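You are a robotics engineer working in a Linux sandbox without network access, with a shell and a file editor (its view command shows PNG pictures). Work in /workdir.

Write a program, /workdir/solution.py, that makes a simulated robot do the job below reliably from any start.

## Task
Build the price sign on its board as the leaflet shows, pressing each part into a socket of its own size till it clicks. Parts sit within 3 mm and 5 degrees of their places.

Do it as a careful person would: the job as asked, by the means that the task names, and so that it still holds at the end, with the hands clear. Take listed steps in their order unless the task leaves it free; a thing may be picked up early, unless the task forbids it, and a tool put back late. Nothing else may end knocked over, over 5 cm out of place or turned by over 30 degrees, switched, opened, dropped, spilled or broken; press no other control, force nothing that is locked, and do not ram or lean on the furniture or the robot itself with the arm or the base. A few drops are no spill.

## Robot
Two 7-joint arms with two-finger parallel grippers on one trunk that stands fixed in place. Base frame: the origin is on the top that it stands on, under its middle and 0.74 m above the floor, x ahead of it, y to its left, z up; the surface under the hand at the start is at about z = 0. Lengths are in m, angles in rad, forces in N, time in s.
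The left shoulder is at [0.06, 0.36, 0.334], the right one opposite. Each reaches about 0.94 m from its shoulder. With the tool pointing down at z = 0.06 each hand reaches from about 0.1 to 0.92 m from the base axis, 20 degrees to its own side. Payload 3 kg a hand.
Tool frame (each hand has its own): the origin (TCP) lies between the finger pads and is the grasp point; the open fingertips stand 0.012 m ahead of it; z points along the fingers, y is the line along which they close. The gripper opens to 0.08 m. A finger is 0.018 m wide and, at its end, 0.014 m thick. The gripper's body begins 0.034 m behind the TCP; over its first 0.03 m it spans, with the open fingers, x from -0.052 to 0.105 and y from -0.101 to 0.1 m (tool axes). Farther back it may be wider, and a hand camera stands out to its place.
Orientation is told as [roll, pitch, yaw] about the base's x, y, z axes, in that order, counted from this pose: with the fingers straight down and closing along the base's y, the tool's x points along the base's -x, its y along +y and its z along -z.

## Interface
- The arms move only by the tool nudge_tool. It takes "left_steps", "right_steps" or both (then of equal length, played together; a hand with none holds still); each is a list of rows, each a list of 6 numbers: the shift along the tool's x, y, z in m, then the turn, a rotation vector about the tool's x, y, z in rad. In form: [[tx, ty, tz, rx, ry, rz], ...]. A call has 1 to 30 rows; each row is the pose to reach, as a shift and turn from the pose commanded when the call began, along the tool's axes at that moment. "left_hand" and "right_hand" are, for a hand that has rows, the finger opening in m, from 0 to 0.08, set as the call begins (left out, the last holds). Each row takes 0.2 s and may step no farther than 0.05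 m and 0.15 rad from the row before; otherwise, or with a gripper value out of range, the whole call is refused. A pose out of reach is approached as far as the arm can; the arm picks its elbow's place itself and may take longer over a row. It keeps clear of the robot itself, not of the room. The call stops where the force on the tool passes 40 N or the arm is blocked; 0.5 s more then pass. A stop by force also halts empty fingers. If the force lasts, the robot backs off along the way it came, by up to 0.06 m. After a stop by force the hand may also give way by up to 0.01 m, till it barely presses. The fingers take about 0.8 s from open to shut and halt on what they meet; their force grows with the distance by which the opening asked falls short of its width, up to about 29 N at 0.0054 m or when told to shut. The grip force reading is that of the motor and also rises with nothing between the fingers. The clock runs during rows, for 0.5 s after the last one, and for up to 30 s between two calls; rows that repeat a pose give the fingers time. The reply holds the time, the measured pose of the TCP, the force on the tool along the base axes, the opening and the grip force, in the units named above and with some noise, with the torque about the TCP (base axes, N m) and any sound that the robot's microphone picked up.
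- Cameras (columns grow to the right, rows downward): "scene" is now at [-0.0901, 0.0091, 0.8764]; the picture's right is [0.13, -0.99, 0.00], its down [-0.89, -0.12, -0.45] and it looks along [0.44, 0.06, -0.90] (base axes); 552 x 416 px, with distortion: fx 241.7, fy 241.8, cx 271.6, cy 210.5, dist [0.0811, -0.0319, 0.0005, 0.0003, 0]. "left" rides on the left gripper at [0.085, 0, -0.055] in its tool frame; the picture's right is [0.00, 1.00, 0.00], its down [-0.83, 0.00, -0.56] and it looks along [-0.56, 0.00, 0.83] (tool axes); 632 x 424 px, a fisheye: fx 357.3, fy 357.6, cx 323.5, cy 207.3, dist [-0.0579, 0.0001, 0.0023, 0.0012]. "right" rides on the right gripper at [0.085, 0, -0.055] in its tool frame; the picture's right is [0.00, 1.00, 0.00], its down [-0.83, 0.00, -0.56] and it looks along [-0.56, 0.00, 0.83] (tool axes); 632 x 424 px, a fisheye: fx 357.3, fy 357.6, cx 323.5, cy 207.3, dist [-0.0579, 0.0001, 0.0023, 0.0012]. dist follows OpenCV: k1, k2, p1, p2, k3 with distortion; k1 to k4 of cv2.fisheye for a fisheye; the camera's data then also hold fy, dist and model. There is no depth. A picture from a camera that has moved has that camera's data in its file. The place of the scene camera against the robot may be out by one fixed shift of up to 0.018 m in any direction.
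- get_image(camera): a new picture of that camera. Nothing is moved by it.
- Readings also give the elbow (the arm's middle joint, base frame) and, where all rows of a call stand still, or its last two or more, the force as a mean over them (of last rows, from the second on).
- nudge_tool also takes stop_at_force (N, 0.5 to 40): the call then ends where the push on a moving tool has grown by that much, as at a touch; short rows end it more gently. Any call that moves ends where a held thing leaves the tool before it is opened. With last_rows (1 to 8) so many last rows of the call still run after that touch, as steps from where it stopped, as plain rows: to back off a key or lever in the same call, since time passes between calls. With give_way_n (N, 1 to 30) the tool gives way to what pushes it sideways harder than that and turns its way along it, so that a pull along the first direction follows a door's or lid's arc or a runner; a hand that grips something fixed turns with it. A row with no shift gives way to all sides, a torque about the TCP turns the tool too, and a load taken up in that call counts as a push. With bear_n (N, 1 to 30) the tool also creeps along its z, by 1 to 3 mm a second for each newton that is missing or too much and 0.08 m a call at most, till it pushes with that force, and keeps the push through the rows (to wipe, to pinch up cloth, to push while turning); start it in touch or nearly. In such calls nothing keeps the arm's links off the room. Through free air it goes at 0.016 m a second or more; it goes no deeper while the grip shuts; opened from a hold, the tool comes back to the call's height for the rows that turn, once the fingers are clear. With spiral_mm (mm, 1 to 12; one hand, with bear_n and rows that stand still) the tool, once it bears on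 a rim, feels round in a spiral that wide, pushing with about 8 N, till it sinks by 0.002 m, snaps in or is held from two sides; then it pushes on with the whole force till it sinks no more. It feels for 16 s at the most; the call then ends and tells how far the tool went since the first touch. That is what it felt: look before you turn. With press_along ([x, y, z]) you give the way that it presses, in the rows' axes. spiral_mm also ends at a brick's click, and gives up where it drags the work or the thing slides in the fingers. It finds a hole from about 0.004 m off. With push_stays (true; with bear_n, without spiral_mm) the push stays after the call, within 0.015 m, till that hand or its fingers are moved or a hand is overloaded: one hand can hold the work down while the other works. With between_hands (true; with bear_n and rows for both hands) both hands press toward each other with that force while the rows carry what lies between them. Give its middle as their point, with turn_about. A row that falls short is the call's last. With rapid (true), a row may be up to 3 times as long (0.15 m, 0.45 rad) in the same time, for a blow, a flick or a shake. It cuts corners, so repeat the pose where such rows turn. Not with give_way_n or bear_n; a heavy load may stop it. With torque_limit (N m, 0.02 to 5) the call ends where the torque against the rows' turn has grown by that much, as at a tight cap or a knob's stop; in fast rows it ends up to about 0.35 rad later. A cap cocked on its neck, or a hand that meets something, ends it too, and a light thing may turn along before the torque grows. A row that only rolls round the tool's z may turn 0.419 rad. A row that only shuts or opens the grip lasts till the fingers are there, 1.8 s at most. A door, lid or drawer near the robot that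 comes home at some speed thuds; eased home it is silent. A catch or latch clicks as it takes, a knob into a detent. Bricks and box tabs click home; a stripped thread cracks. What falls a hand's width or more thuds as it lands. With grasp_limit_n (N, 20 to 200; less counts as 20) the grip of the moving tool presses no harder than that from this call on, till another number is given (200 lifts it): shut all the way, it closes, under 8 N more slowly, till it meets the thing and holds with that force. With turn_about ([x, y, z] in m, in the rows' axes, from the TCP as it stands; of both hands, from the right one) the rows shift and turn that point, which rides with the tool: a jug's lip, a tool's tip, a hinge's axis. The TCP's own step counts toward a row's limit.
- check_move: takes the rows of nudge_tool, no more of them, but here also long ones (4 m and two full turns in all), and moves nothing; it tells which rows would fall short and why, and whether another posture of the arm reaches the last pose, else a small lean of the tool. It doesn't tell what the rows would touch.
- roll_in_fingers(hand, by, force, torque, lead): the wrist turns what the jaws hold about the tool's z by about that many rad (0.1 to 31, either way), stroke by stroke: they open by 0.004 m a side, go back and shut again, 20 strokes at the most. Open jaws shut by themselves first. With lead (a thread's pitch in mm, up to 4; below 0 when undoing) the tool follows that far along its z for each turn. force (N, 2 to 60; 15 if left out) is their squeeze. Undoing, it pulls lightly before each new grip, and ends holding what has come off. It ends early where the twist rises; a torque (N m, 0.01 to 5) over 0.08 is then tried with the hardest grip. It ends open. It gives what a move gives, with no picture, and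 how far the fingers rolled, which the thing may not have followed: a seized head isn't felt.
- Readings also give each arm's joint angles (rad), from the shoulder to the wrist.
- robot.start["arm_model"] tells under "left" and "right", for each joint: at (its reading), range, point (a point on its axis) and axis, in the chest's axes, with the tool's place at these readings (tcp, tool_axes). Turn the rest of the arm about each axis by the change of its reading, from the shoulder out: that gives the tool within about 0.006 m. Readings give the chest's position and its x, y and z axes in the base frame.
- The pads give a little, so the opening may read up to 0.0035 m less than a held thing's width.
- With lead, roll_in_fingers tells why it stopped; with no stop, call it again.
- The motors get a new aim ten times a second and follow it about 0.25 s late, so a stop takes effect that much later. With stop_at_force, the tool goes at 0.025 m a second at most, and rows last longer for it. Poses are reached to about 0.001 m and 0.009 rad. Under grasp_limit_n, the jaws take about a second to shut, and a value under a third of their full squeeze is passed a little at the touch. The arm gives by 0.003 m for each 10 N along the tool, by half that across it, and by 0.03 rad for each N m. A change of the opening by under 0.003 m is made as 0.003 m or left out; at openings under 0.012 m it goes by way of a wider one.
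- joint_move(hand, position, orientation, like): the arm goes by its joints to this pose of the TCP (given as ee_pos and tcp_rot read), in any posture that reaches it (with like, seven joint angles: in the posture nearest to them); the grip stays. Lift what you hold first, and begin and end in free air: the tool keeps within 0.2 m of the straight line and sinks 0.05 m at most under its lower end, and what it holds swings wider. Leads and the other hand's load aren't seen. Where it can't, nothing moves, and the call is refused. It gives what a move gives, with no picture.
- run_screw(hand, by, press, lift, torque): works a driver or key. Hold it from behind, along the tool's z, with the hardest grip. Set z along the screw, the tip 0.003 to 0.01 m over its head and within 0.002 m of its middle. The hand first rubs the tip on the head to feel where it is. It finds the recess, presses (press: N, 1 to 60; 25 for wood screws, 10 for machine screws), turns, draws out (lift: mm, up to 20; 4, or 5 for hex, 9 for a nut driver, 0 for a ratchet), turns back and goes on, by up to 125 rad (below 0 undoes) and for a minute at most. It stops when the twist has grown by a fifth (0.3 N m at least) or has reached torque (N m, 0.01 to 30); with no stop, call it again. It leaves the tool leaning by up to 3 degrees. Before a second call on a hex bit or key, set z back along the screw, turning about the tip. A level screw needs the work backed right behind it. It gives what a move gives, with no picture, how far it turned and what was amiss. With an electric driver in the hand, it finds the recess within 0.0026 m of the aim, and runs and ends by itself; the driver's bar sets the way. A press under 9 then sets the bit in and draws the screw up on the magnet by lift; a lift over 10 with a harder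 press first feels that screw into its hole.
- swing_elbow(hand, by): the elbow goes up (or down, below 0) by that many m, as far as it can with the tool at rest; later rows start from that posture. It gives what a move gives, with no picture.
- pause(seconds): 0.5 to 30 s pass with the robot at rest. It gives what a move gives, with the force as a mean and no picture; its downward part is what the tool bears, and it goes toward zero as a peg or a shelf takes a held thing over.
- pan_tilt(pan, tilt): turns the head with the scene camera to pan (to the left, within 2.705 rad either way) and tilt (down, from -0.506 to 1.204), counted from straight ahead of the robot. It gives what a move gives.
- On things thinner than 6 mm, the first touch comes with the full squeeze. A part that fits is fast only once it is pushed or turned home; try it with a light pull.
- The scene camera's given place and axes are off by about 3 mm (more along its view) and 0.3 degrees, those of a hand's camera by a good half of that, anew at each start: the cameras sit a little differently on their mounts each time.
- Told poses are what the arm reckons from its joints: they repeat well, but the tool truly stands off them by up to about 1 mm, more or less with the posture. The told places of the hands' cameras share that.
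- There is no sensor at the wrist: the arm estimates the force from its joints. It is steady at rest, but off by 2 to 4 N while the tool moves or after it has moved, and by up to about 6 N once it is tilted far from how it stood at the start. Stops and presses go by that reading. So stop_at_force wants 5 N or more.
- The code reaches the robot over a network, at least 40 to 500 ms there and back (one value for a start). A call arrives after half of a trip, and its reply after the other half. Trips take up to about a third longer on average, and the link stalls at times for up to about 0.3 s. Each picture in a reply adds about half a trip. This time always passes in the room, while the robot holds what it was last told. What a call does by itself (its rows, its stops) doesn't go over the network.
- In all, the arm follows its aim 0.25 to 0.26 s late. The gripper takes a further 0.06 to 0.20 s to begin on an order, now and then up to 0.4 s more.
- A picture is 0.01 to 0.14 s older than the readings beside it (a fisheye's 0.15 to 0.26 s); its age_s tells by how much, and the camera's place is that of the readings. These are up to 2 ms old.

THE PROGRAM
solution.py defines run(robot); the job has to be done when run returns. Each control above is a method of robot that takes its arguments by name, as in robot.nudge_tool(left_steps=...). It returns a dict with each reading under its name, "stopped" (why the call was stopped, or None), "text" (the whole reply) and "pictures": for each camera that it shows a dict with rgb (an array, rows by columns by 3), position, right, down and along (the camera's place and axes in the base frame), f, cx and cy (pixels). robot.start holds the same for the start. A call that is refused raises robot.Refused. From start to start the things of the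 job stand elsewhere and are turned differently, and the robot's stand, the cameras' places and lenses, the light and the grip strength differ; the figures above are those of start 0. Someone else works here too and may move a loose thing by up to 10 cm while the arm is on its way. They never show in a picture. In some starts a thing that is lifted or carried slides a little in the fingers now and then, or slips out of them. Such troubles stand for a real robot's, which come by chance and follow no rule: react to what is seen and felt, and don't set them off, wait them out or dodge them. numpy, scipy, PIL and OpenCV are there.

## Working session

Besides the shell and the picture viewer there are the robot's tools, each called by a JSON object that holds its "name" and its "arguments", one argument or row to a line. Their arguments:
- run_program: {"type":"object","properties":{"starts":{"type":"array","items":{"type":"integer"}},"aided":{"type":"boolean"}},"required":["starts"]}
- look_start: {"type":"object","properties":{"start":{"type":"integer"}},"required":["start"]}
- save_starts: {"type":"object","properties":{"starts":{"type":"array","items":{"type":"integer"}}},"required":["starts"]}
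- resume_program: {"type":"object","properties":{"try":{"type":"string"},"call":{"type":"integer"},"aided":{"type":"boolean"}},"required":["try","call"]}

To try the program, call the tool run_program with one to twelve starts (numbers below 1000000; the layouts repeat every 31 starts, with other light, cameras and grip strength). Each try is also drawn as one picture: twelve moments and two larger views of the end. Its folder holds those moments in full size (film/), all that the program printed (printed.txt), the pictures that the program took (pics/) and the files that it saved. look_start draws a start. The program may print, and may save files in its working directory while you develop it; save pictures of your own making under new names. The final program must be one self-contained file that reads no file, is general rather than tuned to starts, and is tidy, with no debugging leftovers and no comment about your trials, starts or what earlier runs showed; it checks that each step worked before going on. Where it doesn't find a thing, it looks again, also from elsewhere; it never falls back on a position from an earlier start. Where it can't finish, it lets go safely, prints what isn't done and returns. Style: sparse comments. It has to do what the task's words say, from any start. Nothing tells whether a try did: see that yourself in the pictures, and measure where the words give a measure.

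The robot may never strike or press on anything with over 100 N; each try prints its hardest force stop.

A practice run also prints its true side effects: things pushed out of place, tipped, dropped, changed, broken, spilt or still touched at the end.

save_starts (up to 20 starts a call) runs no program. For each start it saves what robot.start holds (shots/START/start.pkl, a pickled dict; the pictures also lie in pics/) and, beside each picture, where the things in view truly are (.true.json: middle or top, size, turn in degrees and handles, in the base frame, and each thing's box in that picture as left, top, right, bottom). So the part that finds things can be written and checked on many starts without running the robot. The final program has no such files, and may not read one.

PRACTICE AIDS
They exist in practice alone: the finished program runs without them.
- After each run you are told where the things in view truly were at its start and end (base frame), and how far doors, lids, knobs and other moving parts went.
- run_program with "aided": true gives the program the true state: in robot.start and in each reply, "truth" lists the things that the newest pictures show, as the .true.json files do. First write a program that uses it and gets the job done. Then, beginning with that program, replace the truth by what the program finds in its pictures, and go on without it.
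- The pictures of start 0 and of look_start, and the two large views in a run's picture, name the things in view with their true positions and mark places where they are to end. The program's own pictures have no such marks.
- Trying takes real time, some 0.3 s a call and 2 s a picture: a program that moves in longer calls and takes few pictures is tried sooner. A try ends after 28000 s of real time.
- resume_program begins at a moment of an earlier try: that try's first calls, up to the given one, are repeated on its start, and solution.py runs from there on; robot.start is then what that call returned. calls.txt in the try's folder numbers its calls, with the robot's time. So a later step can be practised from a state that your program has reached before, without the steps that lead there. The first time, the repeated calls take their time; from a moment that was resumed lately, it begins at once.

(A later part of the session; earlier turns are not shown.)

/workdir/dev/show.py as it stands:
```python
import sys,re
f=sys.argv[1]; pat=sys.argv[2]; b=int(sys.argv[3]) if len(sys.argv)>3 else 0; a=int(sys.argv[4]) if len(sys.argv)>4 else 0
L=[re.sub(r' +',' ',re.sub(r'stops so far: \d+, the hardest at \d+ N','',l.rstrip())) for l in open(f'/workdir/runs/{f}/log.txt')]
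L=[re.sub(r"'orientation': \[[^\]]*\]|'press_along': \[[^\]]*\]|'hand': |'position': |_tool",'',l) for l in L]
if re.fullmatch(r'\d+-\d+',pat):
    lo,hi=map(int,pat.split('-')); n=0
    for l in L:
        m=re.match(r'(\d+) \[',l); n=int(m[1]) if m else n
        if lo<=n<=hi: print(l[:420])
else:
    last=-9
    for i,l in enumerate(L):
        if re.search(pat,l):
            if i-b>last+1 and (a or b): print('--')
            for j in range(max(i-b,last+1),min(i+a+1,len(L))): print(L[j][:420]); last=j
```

```bash
cd /workdir && python3 dev/show.py 017_start4 575-582 | grep '#' | cut -c1-250; python3 dev/show.py 017_start6 576-600 | grep '#' | cut -c1-350 | head -30;  python3 dev/show.py 017_start6 668-680 | grep '#' | cut -c1-350 | head -20; python3 dev/show.py 017_start28 661-675 | grep '#' | cut -c1-350 | head -20
```

```text
 # fit_board (0.4s) 0.80 n=649 [ 0.03 -0.46 -0.74 0.47 -3.69 0.09]
 # proud (0.4s) None
 # mount (2.8s) ok
 # seating_grips (0.0s) left []
 # seating_grips (0.0s) right []
 # choose TROUBLE ('no hand gets at the visor', array([ 0.26, -0.3 , 0.01]))
 # mount TROUBLE ('no hand gets at the visor', array([ 0.26, -0.3 , 0.01]))
 # note (0.4s) visor/0 [ 256.37 -302.54 5.31] 6 s=0.94 | loose 1 strays 5
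 # seating_grips (0.0s) left []
 # seating_grips (0.0s) right []
 # choose TROUBLE ('no hand gets at the visor', array([ 0.26, -0.3 , 0.01]))
 # mount TROUBLE ('no hand gets at the visor', array([ 0.26, -0.3 , 0.01]))
 # note (0.3s) visor/0 [ 256.26 -301.82 5.3 ] 6 s=0.92 | loose 1 strays 5
 # seating_grips (0.0s) left []
 # seating_grips (0.0s) right []
 # choose TROUBLE ('no hand gets at the visor', array([ 0.26, -0.3 , 0.01]))
 # mount TROUBLE ('no hand gets at the visor', array([ 0.26, -0.3 , 0.01]))
 # note (0.4s) visor/0 [ 256.93 -301.14 5.39] 6 s=0.90 | loose 1 strays 5
 # seating_grips (0.0s) left []
 # seating_grips (0.0s) right []
 # choose TROUBLE ('no hand gets at the visor', array([ 0.26, -0.3 , 0.01]))
 # mount TROUBLE ('no hand gets at the visor', array([ 0.26, -0.3 , 0.01]))
 # fit_board (0.4s) 0.84 n=729 [-0.47 -0.62 -0.28 4.55 4.81 -0.91]
 # proud (0.5s) 1.88
 # mount (3.7s) ok
 # seating_grips (0.0s) left [0.41]
 # seating_grips (0.0s) right [0.32]
 # choose TROUBLE ('no hand gets at the yellow dot', array([0.18, 0.29, 0.01]))
 # mount TROUBLE ('no hand gets at the yellow dot', array([0.18, 0.29, 0.01]))
 # note (0.7s) yellow dot/0 [178.85 292.86 6.98] -16 s=0.58; visor/0 [289.87 235.82 5.13] -12 s=0.84 | loose 3 strays 4
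 # seating_grips (0.0s) left [0.41]
 # seating_grips (0.0s) right [0.32]
 # choose TROUBLE ('no hand gets at the yellow dot', array([0.18, 0.29, 0.01]))
 # mount TROUBLE ('no hand gets at the yellow dot', array([0.18, 0.29, 0.01]))
 # note (0.6s) yellow dot/0 [180.13 292.55 6.99] -17 s=0.58; visor/0 [290.1 235.78 5.1 ] -12 s=0.85 | loose 3 strays 4
 # seating_grips (0.0s) left [0.41]
 # seating_grips (0.0s) right [0.32]
 # choose TROUBLE ('no hand gets at the yellow dot', array([0.18, 0.29, 0.01]))
 # mount TROUBLE ('no hand gets at the yellow dot', array([0.18, 0.29, 0.01]))
 # note (0.8s) yellow dot/0 [178.6 292.97 6.97] -15 s=0.54; visor/0 [289.5 235.76 5.11] -12 s=0.84 | loose 3 strays 4
 # seating_grips (0.0s) left [0.41]
 # seating_grips (0.0s) right [0.32]
 # choose TROUBLE ('no hand gets at the yellow dot', array([0.18, 0.29, 0.01]))
 # mount TROUBLE ('no hand gets at the yellow dot', array([0.18, 0.29, 0.01]))
 # note (0.6s) yellow dot/0 [179.49 292.61 6.98] -13 s=0.60; visor/0 [289.8 235.74 5.11] -12 s=0.85 | loose 3 strays 4
 # seating_grips (0.0s) left [0.41]
 # seating_grips (0.0s) right [0.32]
 # choose TROUBLE ('no hand gets at the yellow dot', array([0.18, 0.29, 0.01]))
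 # mount TROUBLE ('no hand gets at the yellow dot', array([0.18, 0.29, 0.01]))
 # note (0.6s) yellow dot/0 [179.5 294.43 6.99] -10 s=0.60; visor/0 [289.81 237.18 5.01] -12 s=0.85 | loose 3 strays 4
 # seating_grips (0.0s) left [0.41]
 # seating_grips (0.0s) right [0.32]
 # fit_board (0.6s) 0.80 n=887 [ 0.04 0.33 -0.7 0.89 -4.03 0.65]
 # proud (0.6s) None
 # mount (6.3s) ok
 # seating_grips (0.0s) left [1.78, 1.78]
 # seating_grips (0.0s) right [1.72, 2.02]
 # choose TROUBLE ('no hand gets at the visor', array([ 0.08, -0.18, 0.01]))
 # mount TROUBLE ('no hand gets at the visor', array([ 0.08, -0.18, 0.01]))
 # note (0.2s) visor/0 [ 76.51 -179.52 5.31] 164 s=0.94 | loose 1 strays 4
 # seating_grips (0.0s) left [1.78, 1.78]
 # seating_grips (0.0s) right [1.72, 2.02]
 # choose TROUBLE ('no hand gets at the visor', array([ 0.08, -0.18, 0.01]))
 # mount TROUBLE ('no hand gets at the visor', array([ 0.08, -0.18, 0.01]))
 # note (0.3s) visor/0 [ 76.84 -177.91 5.17] 164 s=0.93 | loose 1 strays 4
 # seating_grips (0.0s) left [1.78, 1.78]
 # seating_grips (0.0s) right [1.72, 2.02]
 # choose TROUBLE ('no hand gets at the visor', array([ 0.08, -0.18, 0.01]))
 # mount TROUBLE ('no hand gets at the visor', array([ 0.08, -0.18, 0.01]))
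 # note (0.3s) visor/0 [ 76.67 -177.98 5.2 ] 164 s=0.92 | loose 1 strays 4
 # seating_grips (0.0s) left [1.78, 1.78]
 # seating_grips (0.0s) right [1.72, 2.02]
 # fit_board (0.5s) 0.75 n=857 [ 0.49 0.26 -0.33 -0.6 3.24 0.44]
 # proud (0.5s) None
 # mount (2.3s) ok
 # seating_grips (0.0s) left []
 # seating_grips (0.0s) right []
 # choose TROUBLE ('no hand gets at the visor', array([0.48, 0.17, 0.01]))
 # mount TROUBLE ('no hand gets at the visor', array([0.48, 0.17, 0.01]))
 # fit_board (0.3s) 0.80 n=400 [ 0.31 -1.95 0.63 -5.06 -4.2 3.54]
 # note (0.4s) visor/0 [484.05 165.25 5.56] -113 s=0.42 | loose 3 strays 4
 # seating_grips (0.0s) left [1.79, 1.98]
 # seating_grips (0.0s) right [2.45, 2.18]
 # choose TROUBLE ('no hand gets at the visor', array([0.48, 0.17, 0.01]))
 # mount TROUBLE ('no hand gets at the visor', array([0.48, 0.17, 0.01]))
 # fit_board (0.2s) 0.80 n=399 [ 0.06 0.07 0.89 -4.62 -4.38 0.17]
 # note (0.3s) | loose 3 strays 4
 # seating_grips (0.0s) left [1.95, 1.94]
 # seating_grips (0.0s) right [2.3, 2.66]
 # choose TROUBLE ('no hand gets at the visor', array([0.48, 0.17, 0.01]))
 # mount TROUBLE ('no hand gets at the visor', array([0.48, 0.17, 0.01]))
 # fit_board (0.3s) 0.81 n=400 [-0.1 -0.11 0.59 -4.37 -3.53 -0.45]
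```

```bash
cd /workdir; wc -l src/*.py; cat src/a_head.py src/b_shape.py src/c_cam.py src/d_things.py
```

```text
   68 src/a_head.py
   71 src/b_shape.py
  151 src/c_cam.py
  101 src/d_things.py
  187 src/d_vision.py
  109 src/d_world.py
  113 src/e_arm.py
  137 src/f_plan.py
   67 src/f_plan2.py
  128 src/g_hand.py
  478 src/h_job.py
 1610 total
"""Build the price sign: find the parts, turn them upright from hand to hand, press them home."""
import copy
import itertools
from collections import namedtuple

import cv2
import numpy as np
from scipy import ndimage
from scipy.spatial import ConvexHull
from scipy.spatial.distance import cdist
from scipy.spatial.transform import Rotation

MM = 0.001
UP = np.array([0.0, 0.0, 1.0])
DOWN = np.diag([-1.0, 1.0, -1.0])


def unit(v):
    v = np.asarray(v, float)
    return v / (np.linalg.norm(v, axis=-1, keepdims=True) + 1e-12)


def pose(p=(0, 0, 0), R=None):
    T = np.eye(4)
    T[:3, 3] = p
    if R is not None:
        T[:3, :3] = R
    return T


def spin(axis, angle):
    return pose(R=Rotation.from_rotvec(np.eye(3)['xyz'.index(axis)] * angle).as_matrix())


def twist(v):
    return pose(v[:3], Rotation.from_rotvec(v[3:]).as_matrix())


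def untwist(T):
    return np.r_[T[:3, 3], Rotation.from_matrix(T[:3, :3]).as_rotvec()]


def inv(T):
    return pose(-T[:3, :3].T @ T[:3, 3], T[:3, :3].T)


def apply(T, P):
    return np.asarray(P) @ T[:3, :3].T + T[:3, 3]


def shifted(T, v):
    return pose(v) @ T


def aimed(p, z, x):
    z = unit(z)
    x = unit(np.asarray(x, float) - z * np.dot(x, z))
    return pose(p, np.c_[x, np.cross(z, x), z])


def turned(A, B):
    return np.arccos(np.clip(((A[:3, :3] * B[:3, :3]).sum() - 1) / 2, -1, 1))


def apart(A, B):
    return np.linalg.norm(A[:3, 3] - B[:3, 3])


# ---------------------------------------------------------------- shapes

class Solid:
    """A convex piece of one colour."""

    def __init__(self, corners, colour):
        self.V, self.colour = np.array(corners, float), colour
        planes = np.unique(ConvexHull(self.V).equations.round(7) + 0.0, axis=0)
        self.N, self.d = planes[:, :3], planes[:, 3]

    def moved(self, T):
        other = copy.copy(self)
        other.V, other.N = apply(T, self.V), self.N @ T[:3, :3].T
        other.d = self.d - other.N @ T[:3, 3]
        return other

    def edges(self):
        on = abs(self.V @ self.N.T + self.d) < 1e-6
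        for i, j in itertools.combinations(range(len(self.V)), 2):
            faces = np.flatnonzero(on[i] & on[j])
            if len(faces) == 2:
                yield self.V[i], self.V[j], self.N[faces[0]], self.N[faces[1]]

    def depth(self, eye, rays):
        """Distance along each ray to the solid, infinite for a miss."""
        slope = rays @ self.N.T
        t = -(self.N @ eye + self.d) / np.where(slope == 0, 1e-12, slope)
        near, far = np.where(slope < 0, t, 0).max(1), np.where(slope >= 0, t, np.inf).min(1)
        return np.where(near < far, near, np.inf)


def box(x, y, z, colour):
    """Sizes in mm; a single number is a length about zero."""
    spans = [(-s / 2, s / 2) if np.isscalar(s) else s for s in (x, y, z)]
    return Solid(np.array(list(itertools.product(*spans))) * MM, colour)


def prism(outline, axis, span, colour):
    """An outline in the two other axes, drawn out along this one. Sizes in mm."""
    return Solid(np.array([np.insert(np.array(p, float), 'xyz'.index(axis), h) for p in outline for h in span]) * MM, colour)


class Shape:
    """Solids with points strung along their edges."""

    def __init__(self, solids, step=1.5 * MM, above=-1.0):
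        self.solids, rows, colours = solids, [], []
        for s in solids:
            for a, b, n1, n2 in s.edges():
                n = int(np.linalg.norm(b - a) / step)
                if min(a[2], b[2]) > above and s.colour in SIGNAL:
                    rows += [np.r_[a + (b - a) * (i + 1) / (n + 1), unit(b - a), n1, n2] for i in range(n)]
                    colours += [s.colour] * n
        self.P, self.along, self.n1, self.n2 = np.split(np.array(rows), 4, axis=1)
        self.colour, self.V = np.array(colours), np.vstack([s.V for s in solids])

    def at(self, T):
        return [s.moved(T) for s in self.solids]



    def joined(self, placed):
        """This shape with the coloured edges of others, each at its pose."""
        whole = copy.copy(self)
        for shape, T in placed:
            keep = shape.colour != 'black'
            whole.solids = whole.solids + shape.at(T)
            whole.P, whole.colour = np.vstack([whole.P, apply(T, shape.P[keep][::2])]), np.r_[whole.colour, shape.colour[keep][::2]]
            for name in ('along', 'n1', 'n2'):
                setattr(whole, name, np.vstack([getattr(whole, name), getattr(shape, name)[keep][::2] @ T[:3, :3].T]))
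        return whole
# ---------------------------------------------------------------- pictures

class View:
    """A picture with its camera. Colours are taken relative to the table's."""

    def __init__(self, pic, T=None, solids=(), balls=()):
        self.pic, self.rgb = pic, np.asarray(pic['rgb'], np.float32)
        self.size = np.array(self.rgb.shape[1::-1])
        self.T = aimed(pic['position'], pic['along'], pic['right']) if T is None else T
        self.solids, self.balls, self.cache = list(solids), balls, {}
        r, g, b = np.log(cv2.blur(self.rgb, (3, 3))[::4, ::4].reshape(-1, 3).T + 4)
        table = (b - r > 0.14) & (b - r < 0.6) & (abs(g - (r + b) / 2) < 0.12) & (b > 4)
        tint = np.exp(np.median([r[table], g[table], b[table]], axis=1)) if table.mean() > 0.03 else (90, 108, 126)
        self.tinted = self.rgb / np.float32(tint)
        self.even = self.tinted / np.maximum(cv2.blur(self.tinted.mean(2), (61, 61)), 0.4)[..., None]

    @property
    def eye(self):
        return self.T[:3, 3]

    def project(self, P):
        q = (np.asarray(P) - self.eye) @ self.T[:3, :3]
        c, k = self.pic, self.pic['dist']
        if c['model'] == 'fisheye':
            r = np.hypot(q[..., 0], q[..., 1]) + 1e-12
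            t = np.minimum(np.arctan2(r, q[..., 2]), 1.5)
            g = t * np.polyval([k[3], k[2], k[1], k[0], 1], t * t) / r
            x, y = q[..., 0] * g, q[..., 1] * g
        else:
            x, y = (q[..., i] / np.maximum(q[..., 2], 1e-3) for i in (0, 1))
            r2 = np.minimum(x * x + y * y, 2.5)
            g = np.polyval([k[4], k[1], k[0], 1], r2)
            x, y = x * g + 2 * k[2] * x * y + k[3] * (r2 + 2 * x * x), y * g + k[2] * (r2 + 2 * y * y) + 2 * k[3] * x * y
        return np.stack([c['f'] * x + c['cx'], c['fy'] * y + c['cy']], -1)

    def rays(self, uv):
        c = self.pic
        K = np.array([[c['f'], 0, c['cx']], [0, c['fy'], c['cy']], [0, 0, 1]])
        undo = cv2.fisheye.undistortPoints if c['model'] == 'fisheye' else cv2.undistortPoints
        xy = undo(np.array(uv, float).reshape(-1, 1, 2), K, np.array(c['dist'], float))[:, 0]
        return unit(np.c_[xy, np.ones(len(xy))]) @ self.T[:3, :3].T

    def ground(self, uv, z=0.0):
        d = self.rays(uv)
        return self.eye + d * ((z - self.eye[2]) / np.minimum(d[:, 2], -1e-3))[:, None]

    def holds(self, uv, margin=2):
        return ((uv > margin) & (uv < self.size - 1 - margin)).all(-1)

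    def shows(self, P, solids=()):
        """Which of these points lie in the picture, hidden neither by the robot nor by these solids."""
        far, rays = np.linalg.norm(P - self.eye, axis=1), unit(P - self.eye)
        free = self.holds(self.project(P), 6) & (rays @ self.T[:3, 2] > 0.56)
        for ball in self.balls:
            along = np.clip(rays @ (ball[:3] - self.eye), 0, far)
            free &= np.linalg.norm(self.eye + rays * along[:, None] - ball[:3], axis=1) > ball[3]
        free[free] = first_hit(self.solids + list(solids), self.eye, rays[free])[0] > far[free]
        return free

    def signal(self, colour):
        """A picture that is high on things of this colour."""
        if colour not in self.cache:
            source = chroma(self.tinted) if colour == 'blue' else self.even
            self.cache[colour] = cv2.GaussianBlur(source @ np.float32(SIGNAL[colour]), (0, 0), 0.7)
        return self.cache[colour]


SIGNAL = {'red': (0.8, -0.8, 0), 'green': (-0.8, 1.6, -0.8), 'yellow': (0.2, 0.7, -1), 'blue': (-2.5, 0, 2.5),
          'black': (-0.2, -0.5, -0.8), 'white': (0.3, 0.3, 0.3), 'pad': (-0.2, -0.5, -0.8)}


def chroma(picture):
    return picture / (picture.sum(-1, keepdims=True) + 0.2)


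def sample(img, uv):
    return ndimage.map_coordinates(img, [uv[..., 1], uv[..., 0]], order=1, mode='nearest')


def first_hit(solids, eye, rays):
    depth = np.array([np.full(len(rays), 9.0)] + [s.depth(eye, rays) for s in solids])
    return depth.min(0), np.array([''] + [s.colour for s in solids])[depth.argmin(0)]


def outline(view, shape, T, others=()):
    """Edge points where the shape is seen against another colour, their outward normals and signals."""
    eye = apply(inv(T), view.eye)
    look = unit(shape.P - eye)
    keep = (look * shape.n1).sum(1) * (look * shape.n2).sum(1) < 0
    keep &= view.holds(view.project(apply(T, shape.P)), 4) & (abs((look * shape.along).sum(1)) < 0.97)
    P, colour = shape.P[keep], shape.colour[keep]
    out = unit(np.cross(look[keep], shape.along[keep]))
    out *= np.sign((out * (shape.n1 + shape.n2)[keep]).sum(1))[:, None]
    far = np.linalg.norm(P - eye, axis=1)
    solids = shape.solids + [s.moved(inv(T)) for s in others]
    depth, inner = first_hit(solids, eye, unit(P - 0.03 * MM * out - eye))
    behind, outer = first_hit(solids, eye, unit(P + out * far[:, None] / 250 - eye))
    ok = (depth > far - MM) & (inner == colour) & (outer != colour)
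    ok &= ~np.isin(outer, ('hand', 'pad', 'metal')) | (behind > far + 5 * MM)
    ok &= ~((colour == 'black') & np.isin(outer, ('pad', 'board')))
    P, out, colour, outer = P[ok], out[ok], colour[ok], outer[ok]
    uv = view.project(apply(T, P))
    along = unit(view.project(apply(T, P + 0.1 * MM * shape.along[keep][ok])) - uv)
    normal = along[:, ::-1] * [1, -1]
    normal *= np.sign((normal * (view.project(apply(T, P + 0.1 * MM * out)) - uv)).sum(1))[:, None]
    flip = (colour == 'black') & np.isin(outer, ('red', 'green', 'yellow'))
    normal[flip] *= -1
    return P, normal, np.where(flip, outer, colour)


def find_edges(view, uv, normal, colour, reach):
    """Offset along each normal of the nearest strong fall in that colour's signal, and its steepness."""
    s = np.arange(-reach - 1.5, reach + 1.6, 0.5)
    profile = np.zeros((len(uv), len(s)))
    for c in set(colour):
        m = colour == c
        profile[m] = sample(view.signal(c), uv[m, None] + s[:, None] * normal[m, None])
    fall, s = (profile[:, :-4] - profile[:, 4:]) / 2, s[2:-2]
    peak = (fall[:, 1:-1] >= fall[:, :-2]) & (fall[:, 1:-1] >= fall[:, 2:])
    score = fall[:, 1:-1] * peak * np.exp(-0.5 * (s[1:-1] / reach) ** 2)
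    i, k = np.arange(len(uv)), score.argmax(1) + 1
    a, b, c = fall[i, k - 1], fall[i, k], fall[i, k + 1]
    return s[k] + 0.25 * np.clip((a - c) / np.minimum(a - 2 * b + c, -1e-9), -1, 1), np.where(score.max(1) > 0, b, 0)


Fit = namedtuple('Fit', 'T score count spread')


def fit(view, shape, T, sigma, others=(), reaches=(8, 5, 3, 2, 2), frame=None):
    """Pull the shape's outline onto the picture's edges. Sigma limits the six motions about the frame's axes."""
    frame = T if frame is None else frame
    sigma, x, local = np.maximum(sigma, 1e-7), np.zeros(6), inv(frame) @ T
    for reach in reaches:
        P, normal, colour = outline(view, shape, T, others)
        if len(P) < 12:
            return Fit(T, 0.0, len(P), sigma)
        uv = view.project(apply(T, P))
        offset, steep = find_edges(view, uv, normal, colour, reach)
        J = np.stack([((view.project(apply(frame @ twist(x + e) @ local, P)) - uv) * normal).sum(1) / 1e-5
                      for e in np.eye(6) * 1e-5], 1)
        trust, step = np.clip(steep / 0.04, 0, 1) ** 2, np.zeros(6)
        for scale in (reach, reach / 2, reach / 3, reach / 4):
            w = trust / (1 + ((offset - J @ step) / scale) ** 2) ** 2
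            H = J.T @ (J * w[:, None]) + np.diag(sigma ** -2.0)
            step = np.linalg.solve(H, J.T @ (w * offset) - x / sigma ** 2)
        x = x + step
        T = frame @ twist(x) @ local
    score = np.mean(trust * np.exp(-0.5 * (offset - J @ step) ** 2))
    return Fit(T, score, len(P), np.sqrt(np.diag(np.linalg.inv(H))))




# ---------------------------------------------------------------- the job's things
# A part's frame: origin under its black foot, x along its length, z up as it sits in its socket.

LYING, UPRIGHT, UPTURNED = range(3)
FOOT, RIM, BOARD = 6 * MM, 24 * MM, np.array([240, 195]) * MM


class Kind:
    def __init__(self, name, colour, size, foot, sockets, solids, waist=None):
        self.name, self.colour = name, colour
        self.length, self.width, self.height = np.array(size) * MM
        self.foot, self.waist = np.array(foot) * MM, self.width if waist is None else waist * MM
        self.shape = Shape([box(*foot, (0, 6), 'black')] + solids, MM)
        self.sockets = [pose([x * MM, y * MM, -FOOT]) @ spin('z', np.radians(a)) for x, y, a in sockets]
        self.middle = np.array([0, 0, self.height / 2])
        self.turns = [spin('z', a) for a in np.arange(0, 6, np.pi / 2 if size[0] == size[1] else np.pi)]
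        lean = np.arctan2(self.width - self.waist, 2 * (self.height - 8.5 * MM))
        self.rests = [self.resting(spin('x', a)) for a in (np.pi / 2 + lean, 0, np.pi)[:2 if lean else 3]]
        self.blunt = len(self.shape.V) == 8 * len(self.shape.solids)

    def resting(self, T):
        """The same attitude, with the part on the ground and the middle of its main piece over the origin."""
        x, y, _ = apply(T, max(self.shape.solids, key=lambda s: np.ptp(s.V[:, 2])).V).mean(0)
        return shifted(T, [-x, -y, -apply(T, self.shape.V)[:, 2].min()])

    def attitude(self, T):
        return int(np.argmax([rest[2, :3] @ T[2, :3] for rest in self.rests]))

    def like(self, T, other):
        """Of the poses that look the same as T, the one nearest to the other."""
        return min((T @ turn for turn in self.turns), key=lambda S: turned(S, other))

    def bulk(self, T, margin=0.0):
        return box(self.length / MM + 2 * margin, self.width / MM + 2 * margin, (-margin, self.height / MM + margin), 'white').moved(T)


def bar(name, colour, length, width, sockets):
    a, b = length / 2, width / 2
    head = prism([(a, 0), (a - b, b), (b - a, b), (-a, 0), (b - a, -b), (a - b, -b)], 'z', (6, 18), colour)
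    return Kind(name, colour, (length, width, 18), (length - width - 2, width - 3), sockets, [head])


def digit(x, y, across, up):
    return ([(x, y + k * up, 0) for k in (-1, 0, 1)],
            [(x + i * across / 2, y + j * up / 2, 90) for i in (-1, 1) for j in (-1, 1)])


LARGE, SMALL = digit(-66, -14, 54, 68), digit(42, -29, 44, 54)
FIN = prism([(-38, 8.5), (-38, 30), (-28, 42), (28, 42), (38, 30), (38, 8.5)], 'y', (-1.5, 1.5), 'black')
# In the leaflet's order; sockets in mm and degrees from the board's middle.
KINDS = [bar('short red bar', 'red', 50, 14, LARGE[0]),
         bar('long red bar', 'red', 64, 14, LARGE[1]),
         bar('short green bar', 'green', 40, 12, SMALL[0]),
         bar('long green bar', 'green', 50, 12, SMALL[1]),
         Kind('blue driver', 'blue', (44, 18, 20), (36, 14), [(101, -27, 90)],
              [box(44, 18, (6, 18), 'blue'), box(34, 13, (18, 20), 'metal')]),
         Kind('yellow dot', 'yellow', (14, 14, 18), (10, 10), [(-8, -82, 0)], [box(14, 14, (6, 18), 'yellow')]),
         Kind('visor', 'black', (76, 16, 42), (68, 12), [(-66, 84, 0), (42, 55, 0)],
              [box(76, 16, (6, 8.5), 'black'), FIN], waist=3)]


def rim_walls(kind, socket):
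    for turn, (a, b) in zip(range(4), itertools.cycle([kind.foot / MM / 2 + 0.3, kind.foot[::-1] / MM / 2 + 0.3])):
        wall = prism([(a, 0), (a + 2, 0), (a + 2, 6), (a + 1.2, 6), (a, 4.8)], 'y', (-b - 2, b + 2), 'white')
        yield wall.moved(socket @ spin('z', turn * np.pi / 2))


# The board's frame lies at the top of its rims.
PLATE = box(*BOARD / MM, (-24, -6), 'board')
RIMS = [wall for kind in KINDS for socket in kind.sockets for wall in rim_walls(kind, socket)]

OCTAGON = np.array([(np.cos(a), np.sin(a)) for a in (np.arange(8) + 0.5) * np.pi / 4]) / np.cos(np.pi / 8)
MAST = [prism(OCTAGON * 51, 'z', (0, 66), 'hand'), box((-110, 74), 56, (84, 108), 'hand'),
        prism(OCTAGON * 17, 'z', (0, 900), 'hand').moved(pose([0, 0, 0.1]) @ spin('y', -0.24))]
# The leaflet's frame lies in the middle of its lower edge, x pointing to its back.
STAND = [(-2, 0), (146, 266), (195, 266), (195, 0)]
SURROUNDS = [box((280, 900), 4000, (0, 2000), 'white'), box(1600, (720, 2000), (0, 100), 'white'),
             box(1600, (-2000, -720), (0, 100), 'white')]
UNSEEN = [box((330, 900), 4000, (0, 280), 'white'), box((-50, 900), 4000, (0, 120), 'white'),
          box((760, 900), 4000, (0, 2000), 'white')]

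LENS = aimed([0.085, 0, -0.055], [-0.085, 0, 0.125], [0, 1, 0])
PAD_OUTLINE = np.array([(-9.25, -4.6), (10.0, -4.6), (9.85, 9.27), (-8, 9.27)])
OPEN_PADS = Shape([prism(PAD_OUTLINE * k, 'y', (s * a, s * b), colour) for s in (-1, 1)
                   for k, a, b, colour in ((1, 42.45, 48.65, 'pad'), (1.01, 39.95, 42.95, 'hand'))], 0.7 * MM)
PALM = [prism([(-24, -34), (24, -34), (32, -55), (32, -100), (-32, -100), (-32, -55)], 'y', (-101, 101), 'hand'),
        box((-52, -32), 28, (-66, -34), 'pad')]
STALK = [prism([(92, -38), (106, -59), (84, -74), (70, -53)], 'y', (-16, 16), 'pad'),
         prism([(30, -92), (30, -80), (76, -58), (80, -70)], 'y', (-7, 7), 'pad')]


def fingers(opening):
    out = []
    for s in (-1, 1):
        for yz, x, colour in (([(0, -4.6), (8.7, -4.6), (8.7, 12), (0, 12)], 9, 'pad'),
                              ([(8.7, -4.6), (15, -4.6), (13.5, 12), (8.7, 12)], 9, 'hand'),
                              ([(6, -4.6), (15, -4.6), (26, -22), (26, -34), (10, -34)], 10.5, 'hand')):
            out.append(prism([(s * (opening / MM / 2 + y), z) for y, z in yz], 'x', (-x, x), colour))
    return out
```

```bash
cd /workdir; cat src/d_vision.py src/d_world.py
```

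```text
# ---------------------------------------------------------------- finding things

Part = namedtuple('Part', 'kind T score')


def disc(n):
    return cv2.getStructuringElement(cv2.MORPH_ELLIPSE, (n, n))


def chart(low, high, step, z):
    x, y = (np.arange(a, b, step) for a, b in zip(low, high))
    return np.stack(np.broadcast_arrays(x[:, None], y, z), -1)


def overhead(view, P, solids=()):
    """The picture laid onto a grid of points, and where it shows them."""
    uv = np.float32(view.project(P))
    coarse = P[2::5, 2::5]
    shown = cv2.erode(np.uint8(view.shows(coarse.reshape(-1, 3), solids).reshape(coarse.shape[:2])), np.ones((3, 3)))
    return (cv2.remap(view.tinted, uv[..., 0], uv[..., 1], cv2.INTER_LINEAR),
            cv2.resize(shown, P.shape[1::-1], interpolation=cv2.INTER_NEAREST) > 0)


def mosaic(views, P):
    """Each point's colour from the view that sees it most steeply."""
    picture, best = np.ones(P.shape, np.float32), np.zeros(P.shape[:2])
    for view in views:
        colours, shown = overhead(view, P, MAST)
        steep = shown * unit(view.eye - P)[..., 2]
        picture[steep > best], best = colours[steep > best], np.maximum(best, steep)
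    return picture, best > 0


def match(picture, P, pattern, radius, angle):
    """How well a pattern, a function of points in its own frame, fits at each place when turned by this angle."""
    step = P[1, 0, 0] - P[0, 0, 0]
    n = int(radius / step)
    inside, outside = pattern(apply(spin('z', -angle), chart([-n * step] * 2, [(n + 0.5) * step] * 2, step, 0.0)))
    picture = cv2.copyMakeBorder(np.float32(picture), n, n, n, n, cv2.BORDER_REPLICATE)
    return cv2.matchTemplate(picture, np.float32(inside / inside.sum() - outside / outside.sum()), cv2.TM_CCORR)


def peak(score, P, angle):
    return score.max(), pose(P[np.unravel_index(score.argmax(), score.shape)]) @ spin('z', angle)


def beyond(P, size):
    return (abs(P[..., :2]) - np.asarray(size) / 2).max(-1)


def board_guesses(views, P):
    """Poses at which a dark plate with pale rims is seen, the best first."""
    picture, _ = mosaic(views, P)
    dark = np.clip(0.62 - cv2.erode(picture[..., 2], disc(5)), -0.2, 0.2)
    light = np.log(cv2.GaussianBlur(picture.max(2), (0, 0), 0.8) + 0.1)
    ridges = np.clip(light - cv2.blur(light, (7, 7)), -0.2, 0.4)

    def plate(G):
        out = beyond(G, BOARD)
        return (out < 0) * (1 + 2 * (out > -0.015)), (out > 0.004) & (out < 0.02)

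    def rims(G):
        off = np.min([abs(beyond(apply(inv(S), G), kind.foot) - 1.3 * MM) for kind in KINDS for S in kind.sockets], axis=0)
        return off < 2 * MM, (off > 2 * MM) & (off < 8 * MM)

    found = [peak(match(dark, P, plate, 0.18, a) + match(ridges, P, rims, 0.18, a), P, a) for a in np.arange(0, 6.28, 0.05)]
    return [T for _, T in sorted(found, key=lambda f: -f[0])]


def paper(views, P):
    """How much each point looks like paper rather than the blue table, and where any view shows it."""
    picture, shown = mosaic(views, P)
    pale = np.clip(np.log((picture[..., 0] + 0.05) / (picture[..., 2] + 0.05)) / 0.2, 0, 1)
    return pale * (picture[..., 0] > 0.45) * (chroma(picture).max(2) < 0.42) * shown, shown


def find_leaflet(views, P, board):
    """The middle of the lower edge of the leaflet that stands behind the board, after its score."""
    def edge(G):
        strip = beyond(G - [0.008, 0, 0], (0.016, 0.432)) < 0
        return strip, ~strip & (beyond(G, (0.032, 0.52)) < 0)

    pale, near = paper(views, P)[0], (abs(P[..., 1] - board[1, 3]) < 0.35) & (P[..., 0] > board[0, 3])
    return max((peak(match(pale, P, edge, 0.27, a) * near, P, a) for a in np.arange(-0.3, 0.3, 0.012)), key=lambda f: f[0])


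def find_stands(views, leaflet):
    """Solids for the leaflet and for whatever else stands in line with it."""
    G = chart([0.002, -0.9], [0.021, 0.9], 2 * MM, 0.0)
    pale, shown = paper(views, apply(leaflet, G))
    y = G[0, :, 1]
    taken = (pale.mean(0) > 0.5) | ~shown.all(0) | (abs(y) > 0.64) | (abs(y) < 0.21)
    taken = ndimage.binary_closing(ndimage.binary_opening(taken, np.ones(12)), np.ones(25))
    return [prism(STAND, 'y', (y[run][0] / MM - 4, y[run][-1] / MM + 4), 'white').moved(leaflet)
            for run, in ndimage.find_objects(ndimage.label(taken)[0])]


def colour_masks(picture):
    r, g, b = np.moveaxis(chroma(picture), -1, 0)
    masks = {'red': (r > 0.46) & (g < 0.255), 'yellow': (b < 0.17) & (g > 0.28) & (r > 0.39),
             'green': (g > 0.385) & (r < 0.33), 'blue': (b - r > 0.1) & (g < 0.35)}
    masks = {c: cv2.morphologyEx(np.uint8(m), cv2.MORPH_CLOSE, disc(9 if c == 'blue' else 5)) for c, m in masks.items()}
    for border in cv2.findContours(masks['blue'], cv2.RETR_EXTERNAL, cv2.CHAIN_APPROX_SIMPLE)[0]:
        cv2.fillConvexPoly(masks['blue'], cv2.convexHull(border), 1)
    masks = {c: m > 0 for c, m in masks.items()}
    blue = picture[..., 2]
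    around = cv2.morphologyEx(cv2.medianBlur(np.minimum(blue, 1.2), 5), cv2.MORPH_CLOSE, np.ones((65, 65)))
    return {**masks, 'black': (blue < 0.58 * around) & ~np.any(list(masks.values()), axis=0)}


class Blobs:
    """What stands out from the table in one view, on a chart with a pixel for each millimetre."""

    def __init__(self, view, centre, radius, solids, floor=0.0):
        self.view, self.floor = view, floor
        self.P = chart(centre[:2] - radius - 0.06, centre[:2] + radius + 0.06, MM, floor + 0.009)
        picture, self.shown = overhead(view, self.P, solids)
        self.masks = colour_masks(cv2.GaussianBlur(picture, (0, 0), 0.8))
        self.near = np.linalg.norm(self.P[..., :2] - centre[:2], axis=2) < radius

    def __iter__(self):
        """Each blob's colour and points, and whether it is seen whole."""
        for colour, mask in self.masks.items():
            mask = mask & self.shown if colour == 'black' else mask
            n, labels, _, middles = cv2.connectedComponentsWithStats(
                cv2.morphologyEx(np.uint8(mask), cv2.MORPH_OPEN, disc(15 if colour == 'black' else 5)))
            cut = set(labels[cv2.erode(np.uint8(self.shown), disc(5), borderValue=0) == 0])
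            for i in range(1, n):
                own = labels == i
                if self.near[int(middles[i, 1]), int(middles[i, 0])] and own.sum() > 70 and self.shown[own].mean() > 0.3:
                    yield colour, self.P[own], i not in cut

    def overlap(self, kind, T):
        """How well the part's own colours cover what is seen about it."""
        P = self.P[::2, ::2]
        reach = (np.linalg.norm(P[..., :2] - apply(T, kind.middle)[:2], axis=2) < kind.length / 2 + 0.03) & self.shown[::2, ::2]
        colours = first_hit(kind.shape.at(T), self.view.eye, unit(P[reach] - self.view.eye))[1]
        main, black = (self.masks[c][::2, ::2][reach] for c in (kind.colour, 'black'))
        agree = (black & (colours == 'black')) | (main & (colours != 'black') & (colours != ''))
        close = cdist(P[reach], P[reach][colours != '']).min(1, initial=1) < 6 * MM
        return agree.sum() / (((main & close) | (colours != '')).sum() + 1)

    def centred(self, kind, T, points):
        """The pose, shifted so that the part's colour is seen where these points are."""
        V = np.vstack([s.V for s in kind.shape.solids if s.colour == kind.colour])
        for _ in range(2):
            seen = self.view.ground(self.view.project(apply(T, V)), points[0, 2])
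            m = cv2.moments(cv2.convexHull(np.float32(seen[:, :2] / MM)))
            T = shifted(T, [*(points.mean(0)[:2] - np.array([m['m10'], m['m01']]) / m['m00'] * MM), 0])
        return T

    def identify(self, colour, points):
        """The part that explains a blob best."""
        spread, axes = np.linalg.eigh(np.cov(points[:, :2].T))
        start = pose([*points.mean(0)[:2], self.floor]) @ spin('z', np.arctan2(axes[1, 1], axes[0, 1]))
        pixel = np.linalg.norm(points.mean(0) - self.view.eye) / self.view.pic['f']
        guesses = []
        for kind in KINDS:
            if kind.colour != colour or abs(np.sqrt(12 * spread[1]) - kind.length) > 0.025:
                continue
            turns = np.arange(0, 6.2, np.pi / 6 if len(kind.turns) == 4 else np.pi)
            for rest in kind.rests:
                for turn in turns if rest is kind.rests[0] else turns[:len(turns) // len(kind.turns)]:
                    T = self.centred(kind, start @ spin('z', turn) @ rest, points)
                    guesses.append((kind, settle(self.view, kind, T, np.maximum(np.array([4, 2.5, 1.5]) * MM / pixel, 2))))
        guesses = [(kind, settle(self.view, kind, f.T, (3, 2))) for kind, f in sorted(guesses, key=lambda g: -g[1].score)[:4]]
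        return max((Part(kind, f.T, f.score * self.overlap(kind, f.T)) for kind, f in guesses), key=lambda p: p.score, default=None)


def settle(view, kind, T, reaches):
    """Fit a part that rests on a level surface."""
    return fit(view, kind.shape, T, [4 * MM, 4 * MM, 0.3 * MM, 0, 0, 0.15], view.solids, reaches, pose(apply(T, kind.middle)))


def locate(view, kind, T, hand, sigma, others=()):
    """Fit a part in a hand's fingers, where it may have slid or swung."""
    others = view.solids + list(others)
    best = fit(view, kind.shape, T, sigma, others, frame=hand)
    if best.score < 0.75:
        for x, z, swing in itertools.product((0, -0.005, 0.005), (0, -0.004, 0.004), (0, -0.25, 0.25)):
            start = hand @ twist([x, 0, z, 0, swing, 0]) @ inv(hand) @ T
            f = fit(view, kind.shape, start, sigma * np.array([2, 1, 2, 1, 3, 1]), others, (12, 8, 5, 3, 2, 2), hand)
            if f.score > best.score + 0.05 and f.count > 0.5 * best.count:
                best = f
    return best


# ---------------------------------------------------------------- what is known of the table

def middle(part):
    return apply(part.T, part.kind.middle)


def distance(a, b):
    return np.linalg.norm((a - b)[:2])


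class Bench:
    def __init__(self):
        self.board, self.leaflet, self.stands = None, None, []
        self.loose, self.strays, self.seated = [], [], []
        self.rims = Shape(RIMS, 2 * MM, above=-3 * MM)
        self.shape = self.rims

    def seat(self, kind, socket):
        self.seated.append((kind, socket))
        self.shape = self.rims.joined([(k.shape, S) for k, S in self.seated])

    def free_sockets(self, kind):
        return [S for S in kind.sockets if not any(S is other for _, other in self.seated)]

    def on_board(self, p, margin=0.0):
        return beyond(apply(inv(self.board), p), BOARD) < margin

    def furniture(self):
        if self.leaflet is None:
            return MAST + UNSEEN
        return MAST + self.stands + [s.moved(pose(self.leaflet[:3, 3])) for s in SURROUNDS]

    def things(self, without=None):
        out = self.furniture() + self.strays + [s for p in self.loose if p is not without for s in p.kind.shape.at(p.T)]
        if self.leaflet is not None:
            out += [PLATE.moved(self.board)] + [s for k, S in self.seated for s in k.shape.at(self.board @ S)[1:]]
            out += [box(*k.foot / MM + 5, (0, 6), 'white').moved(self.board @ S) for k in KINDS for S in k.sockets]
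        return out

    def clutter(self, without=None):
        return Clutter(self.things(without))

    def airspace(self):
        """The clutter for long moves, which pass over all low things, known or not."""
        out = [s for s in self.things() if s.V[:, 2].max() > 0.04] + [box(4000, 4000, (0, 28), 'white')]
        return Clutter(out + ([] if self.leaflet is None else [box(*BOARD / MM, (-24, 14), 'white').moved(self.board)]))

    def fit_board(self, view, T, others=(), slack=4 * MM, reaches=(10, 6, 4, 2, 2)):
        return fit(view, self.shape, T, [slack, slack, slack / 2, slack * 2, slack * 2, slack * 8], view.solids + list(others), reaches)

    def find_board(self, views, P):
        """Search these views for the board; tells whether it was found."""
        best = Fit(None, 0.6, 0, None)
        for guess in board_guesses(views, P)[:3]:
            for view in sorted(views, key=lambda v: distance(v.eye, guess[:3, 3]))[:3]:
                for T in (guess, guess @ spin('z', np.pi)):
                    f = self.fit_board(view, T, reaches=(6, 4, 3, 2, 2))
                    best = f if f.score > best.score and f.count > 250 else best
        if best.T is not None:
            self.board = aimed([*best.T[:2, 3], RIM], UP, best.T[:3, 0])
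        return best.T is not None

    def note(self, view, centre, radius):
        """Bring the list of loose parts up to date about this point. Returns those seen."""
        hidden = MAST + self.stands + [box(*BOARD / MM + 2, (-24, 0), 'white').moved(self.board)]
        blobs = Blobs(view, centre, radius, hidden)
        close = np.linalg.norm(view.eye - centre) < 0.33
        found = [(colour, points, blobs.identify(colour, points)) for colour, points, _ in blobs]
        seen = [p for _, _, p in found if p is not None and p.score > 0.35 and self.is_ours(middle(p))]

        def in_sight(P):
            return distance(P.mean(0), centre) < radius - 0.01 and view.shows(P, hidden).all()

        def gone(old):
            there = any(c == old.kind.colour and distance(P.mean(0), middle(old)) < 0.02 for c, P, _ in found)
            return not there and in_sight(apply(old.T, old.kind.shape.V))

        self.loose = [old for old in self.loose if not gone(old)]
        for new in seen:
            self.add(new, 0.25 * close)
        if view.eye[2] > 0.2:
            odd = [P for colour, P, p in found if len(P) > (400 if colour == 'black' else 100)]
            self.strays = [s for s in self.strays if not in_sight(s.V * [1, 1, 0])] + [heap(P) for P in odd]
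        self.strays = [s for s in self.strays if all(distance(s.V.mean(0), middle(p)) > p.kind.length / 2 + 0.015 for p in self.loose)]
        return seen

    def is_ours(self, p):
        return abs(p[1] - self.leaflet[1, 3]) < 0.62 and p[0] < self.leaflet[0, 3] + 0.25

    def add(self, new, bonus=1.0):
        same = [old for old in self.loose if distance(middle(old), middle(new)) < (0.02 if old.kind.colour == new.kind.colour else 0.01)]
        if all(new.score + bonus >= old.score for old in same):
            self.forget(*same)
            self.loose.append(new)

    def forget(self, *parts):
        self.loose = [old for old in self.loose if not any(old is p for p in parts)]

    def stock(self, kind):
        """The likeliest loose parts of a kind, as many as are still wanted."""
        return sorted((p for p in self.loose if p.kind is kind), key=lambda p: -p.score)[:len(self.free_sockets(kind))]


def heap(points):
    """A low box about points that show something unknown."""
    corners = cv2.boxPoints(cv2.minAreaRect(np.float32(points[:, :2] / MM)))
    return prism(corners.round(1).astype(float), 'z', (0, 30), 'white')
```

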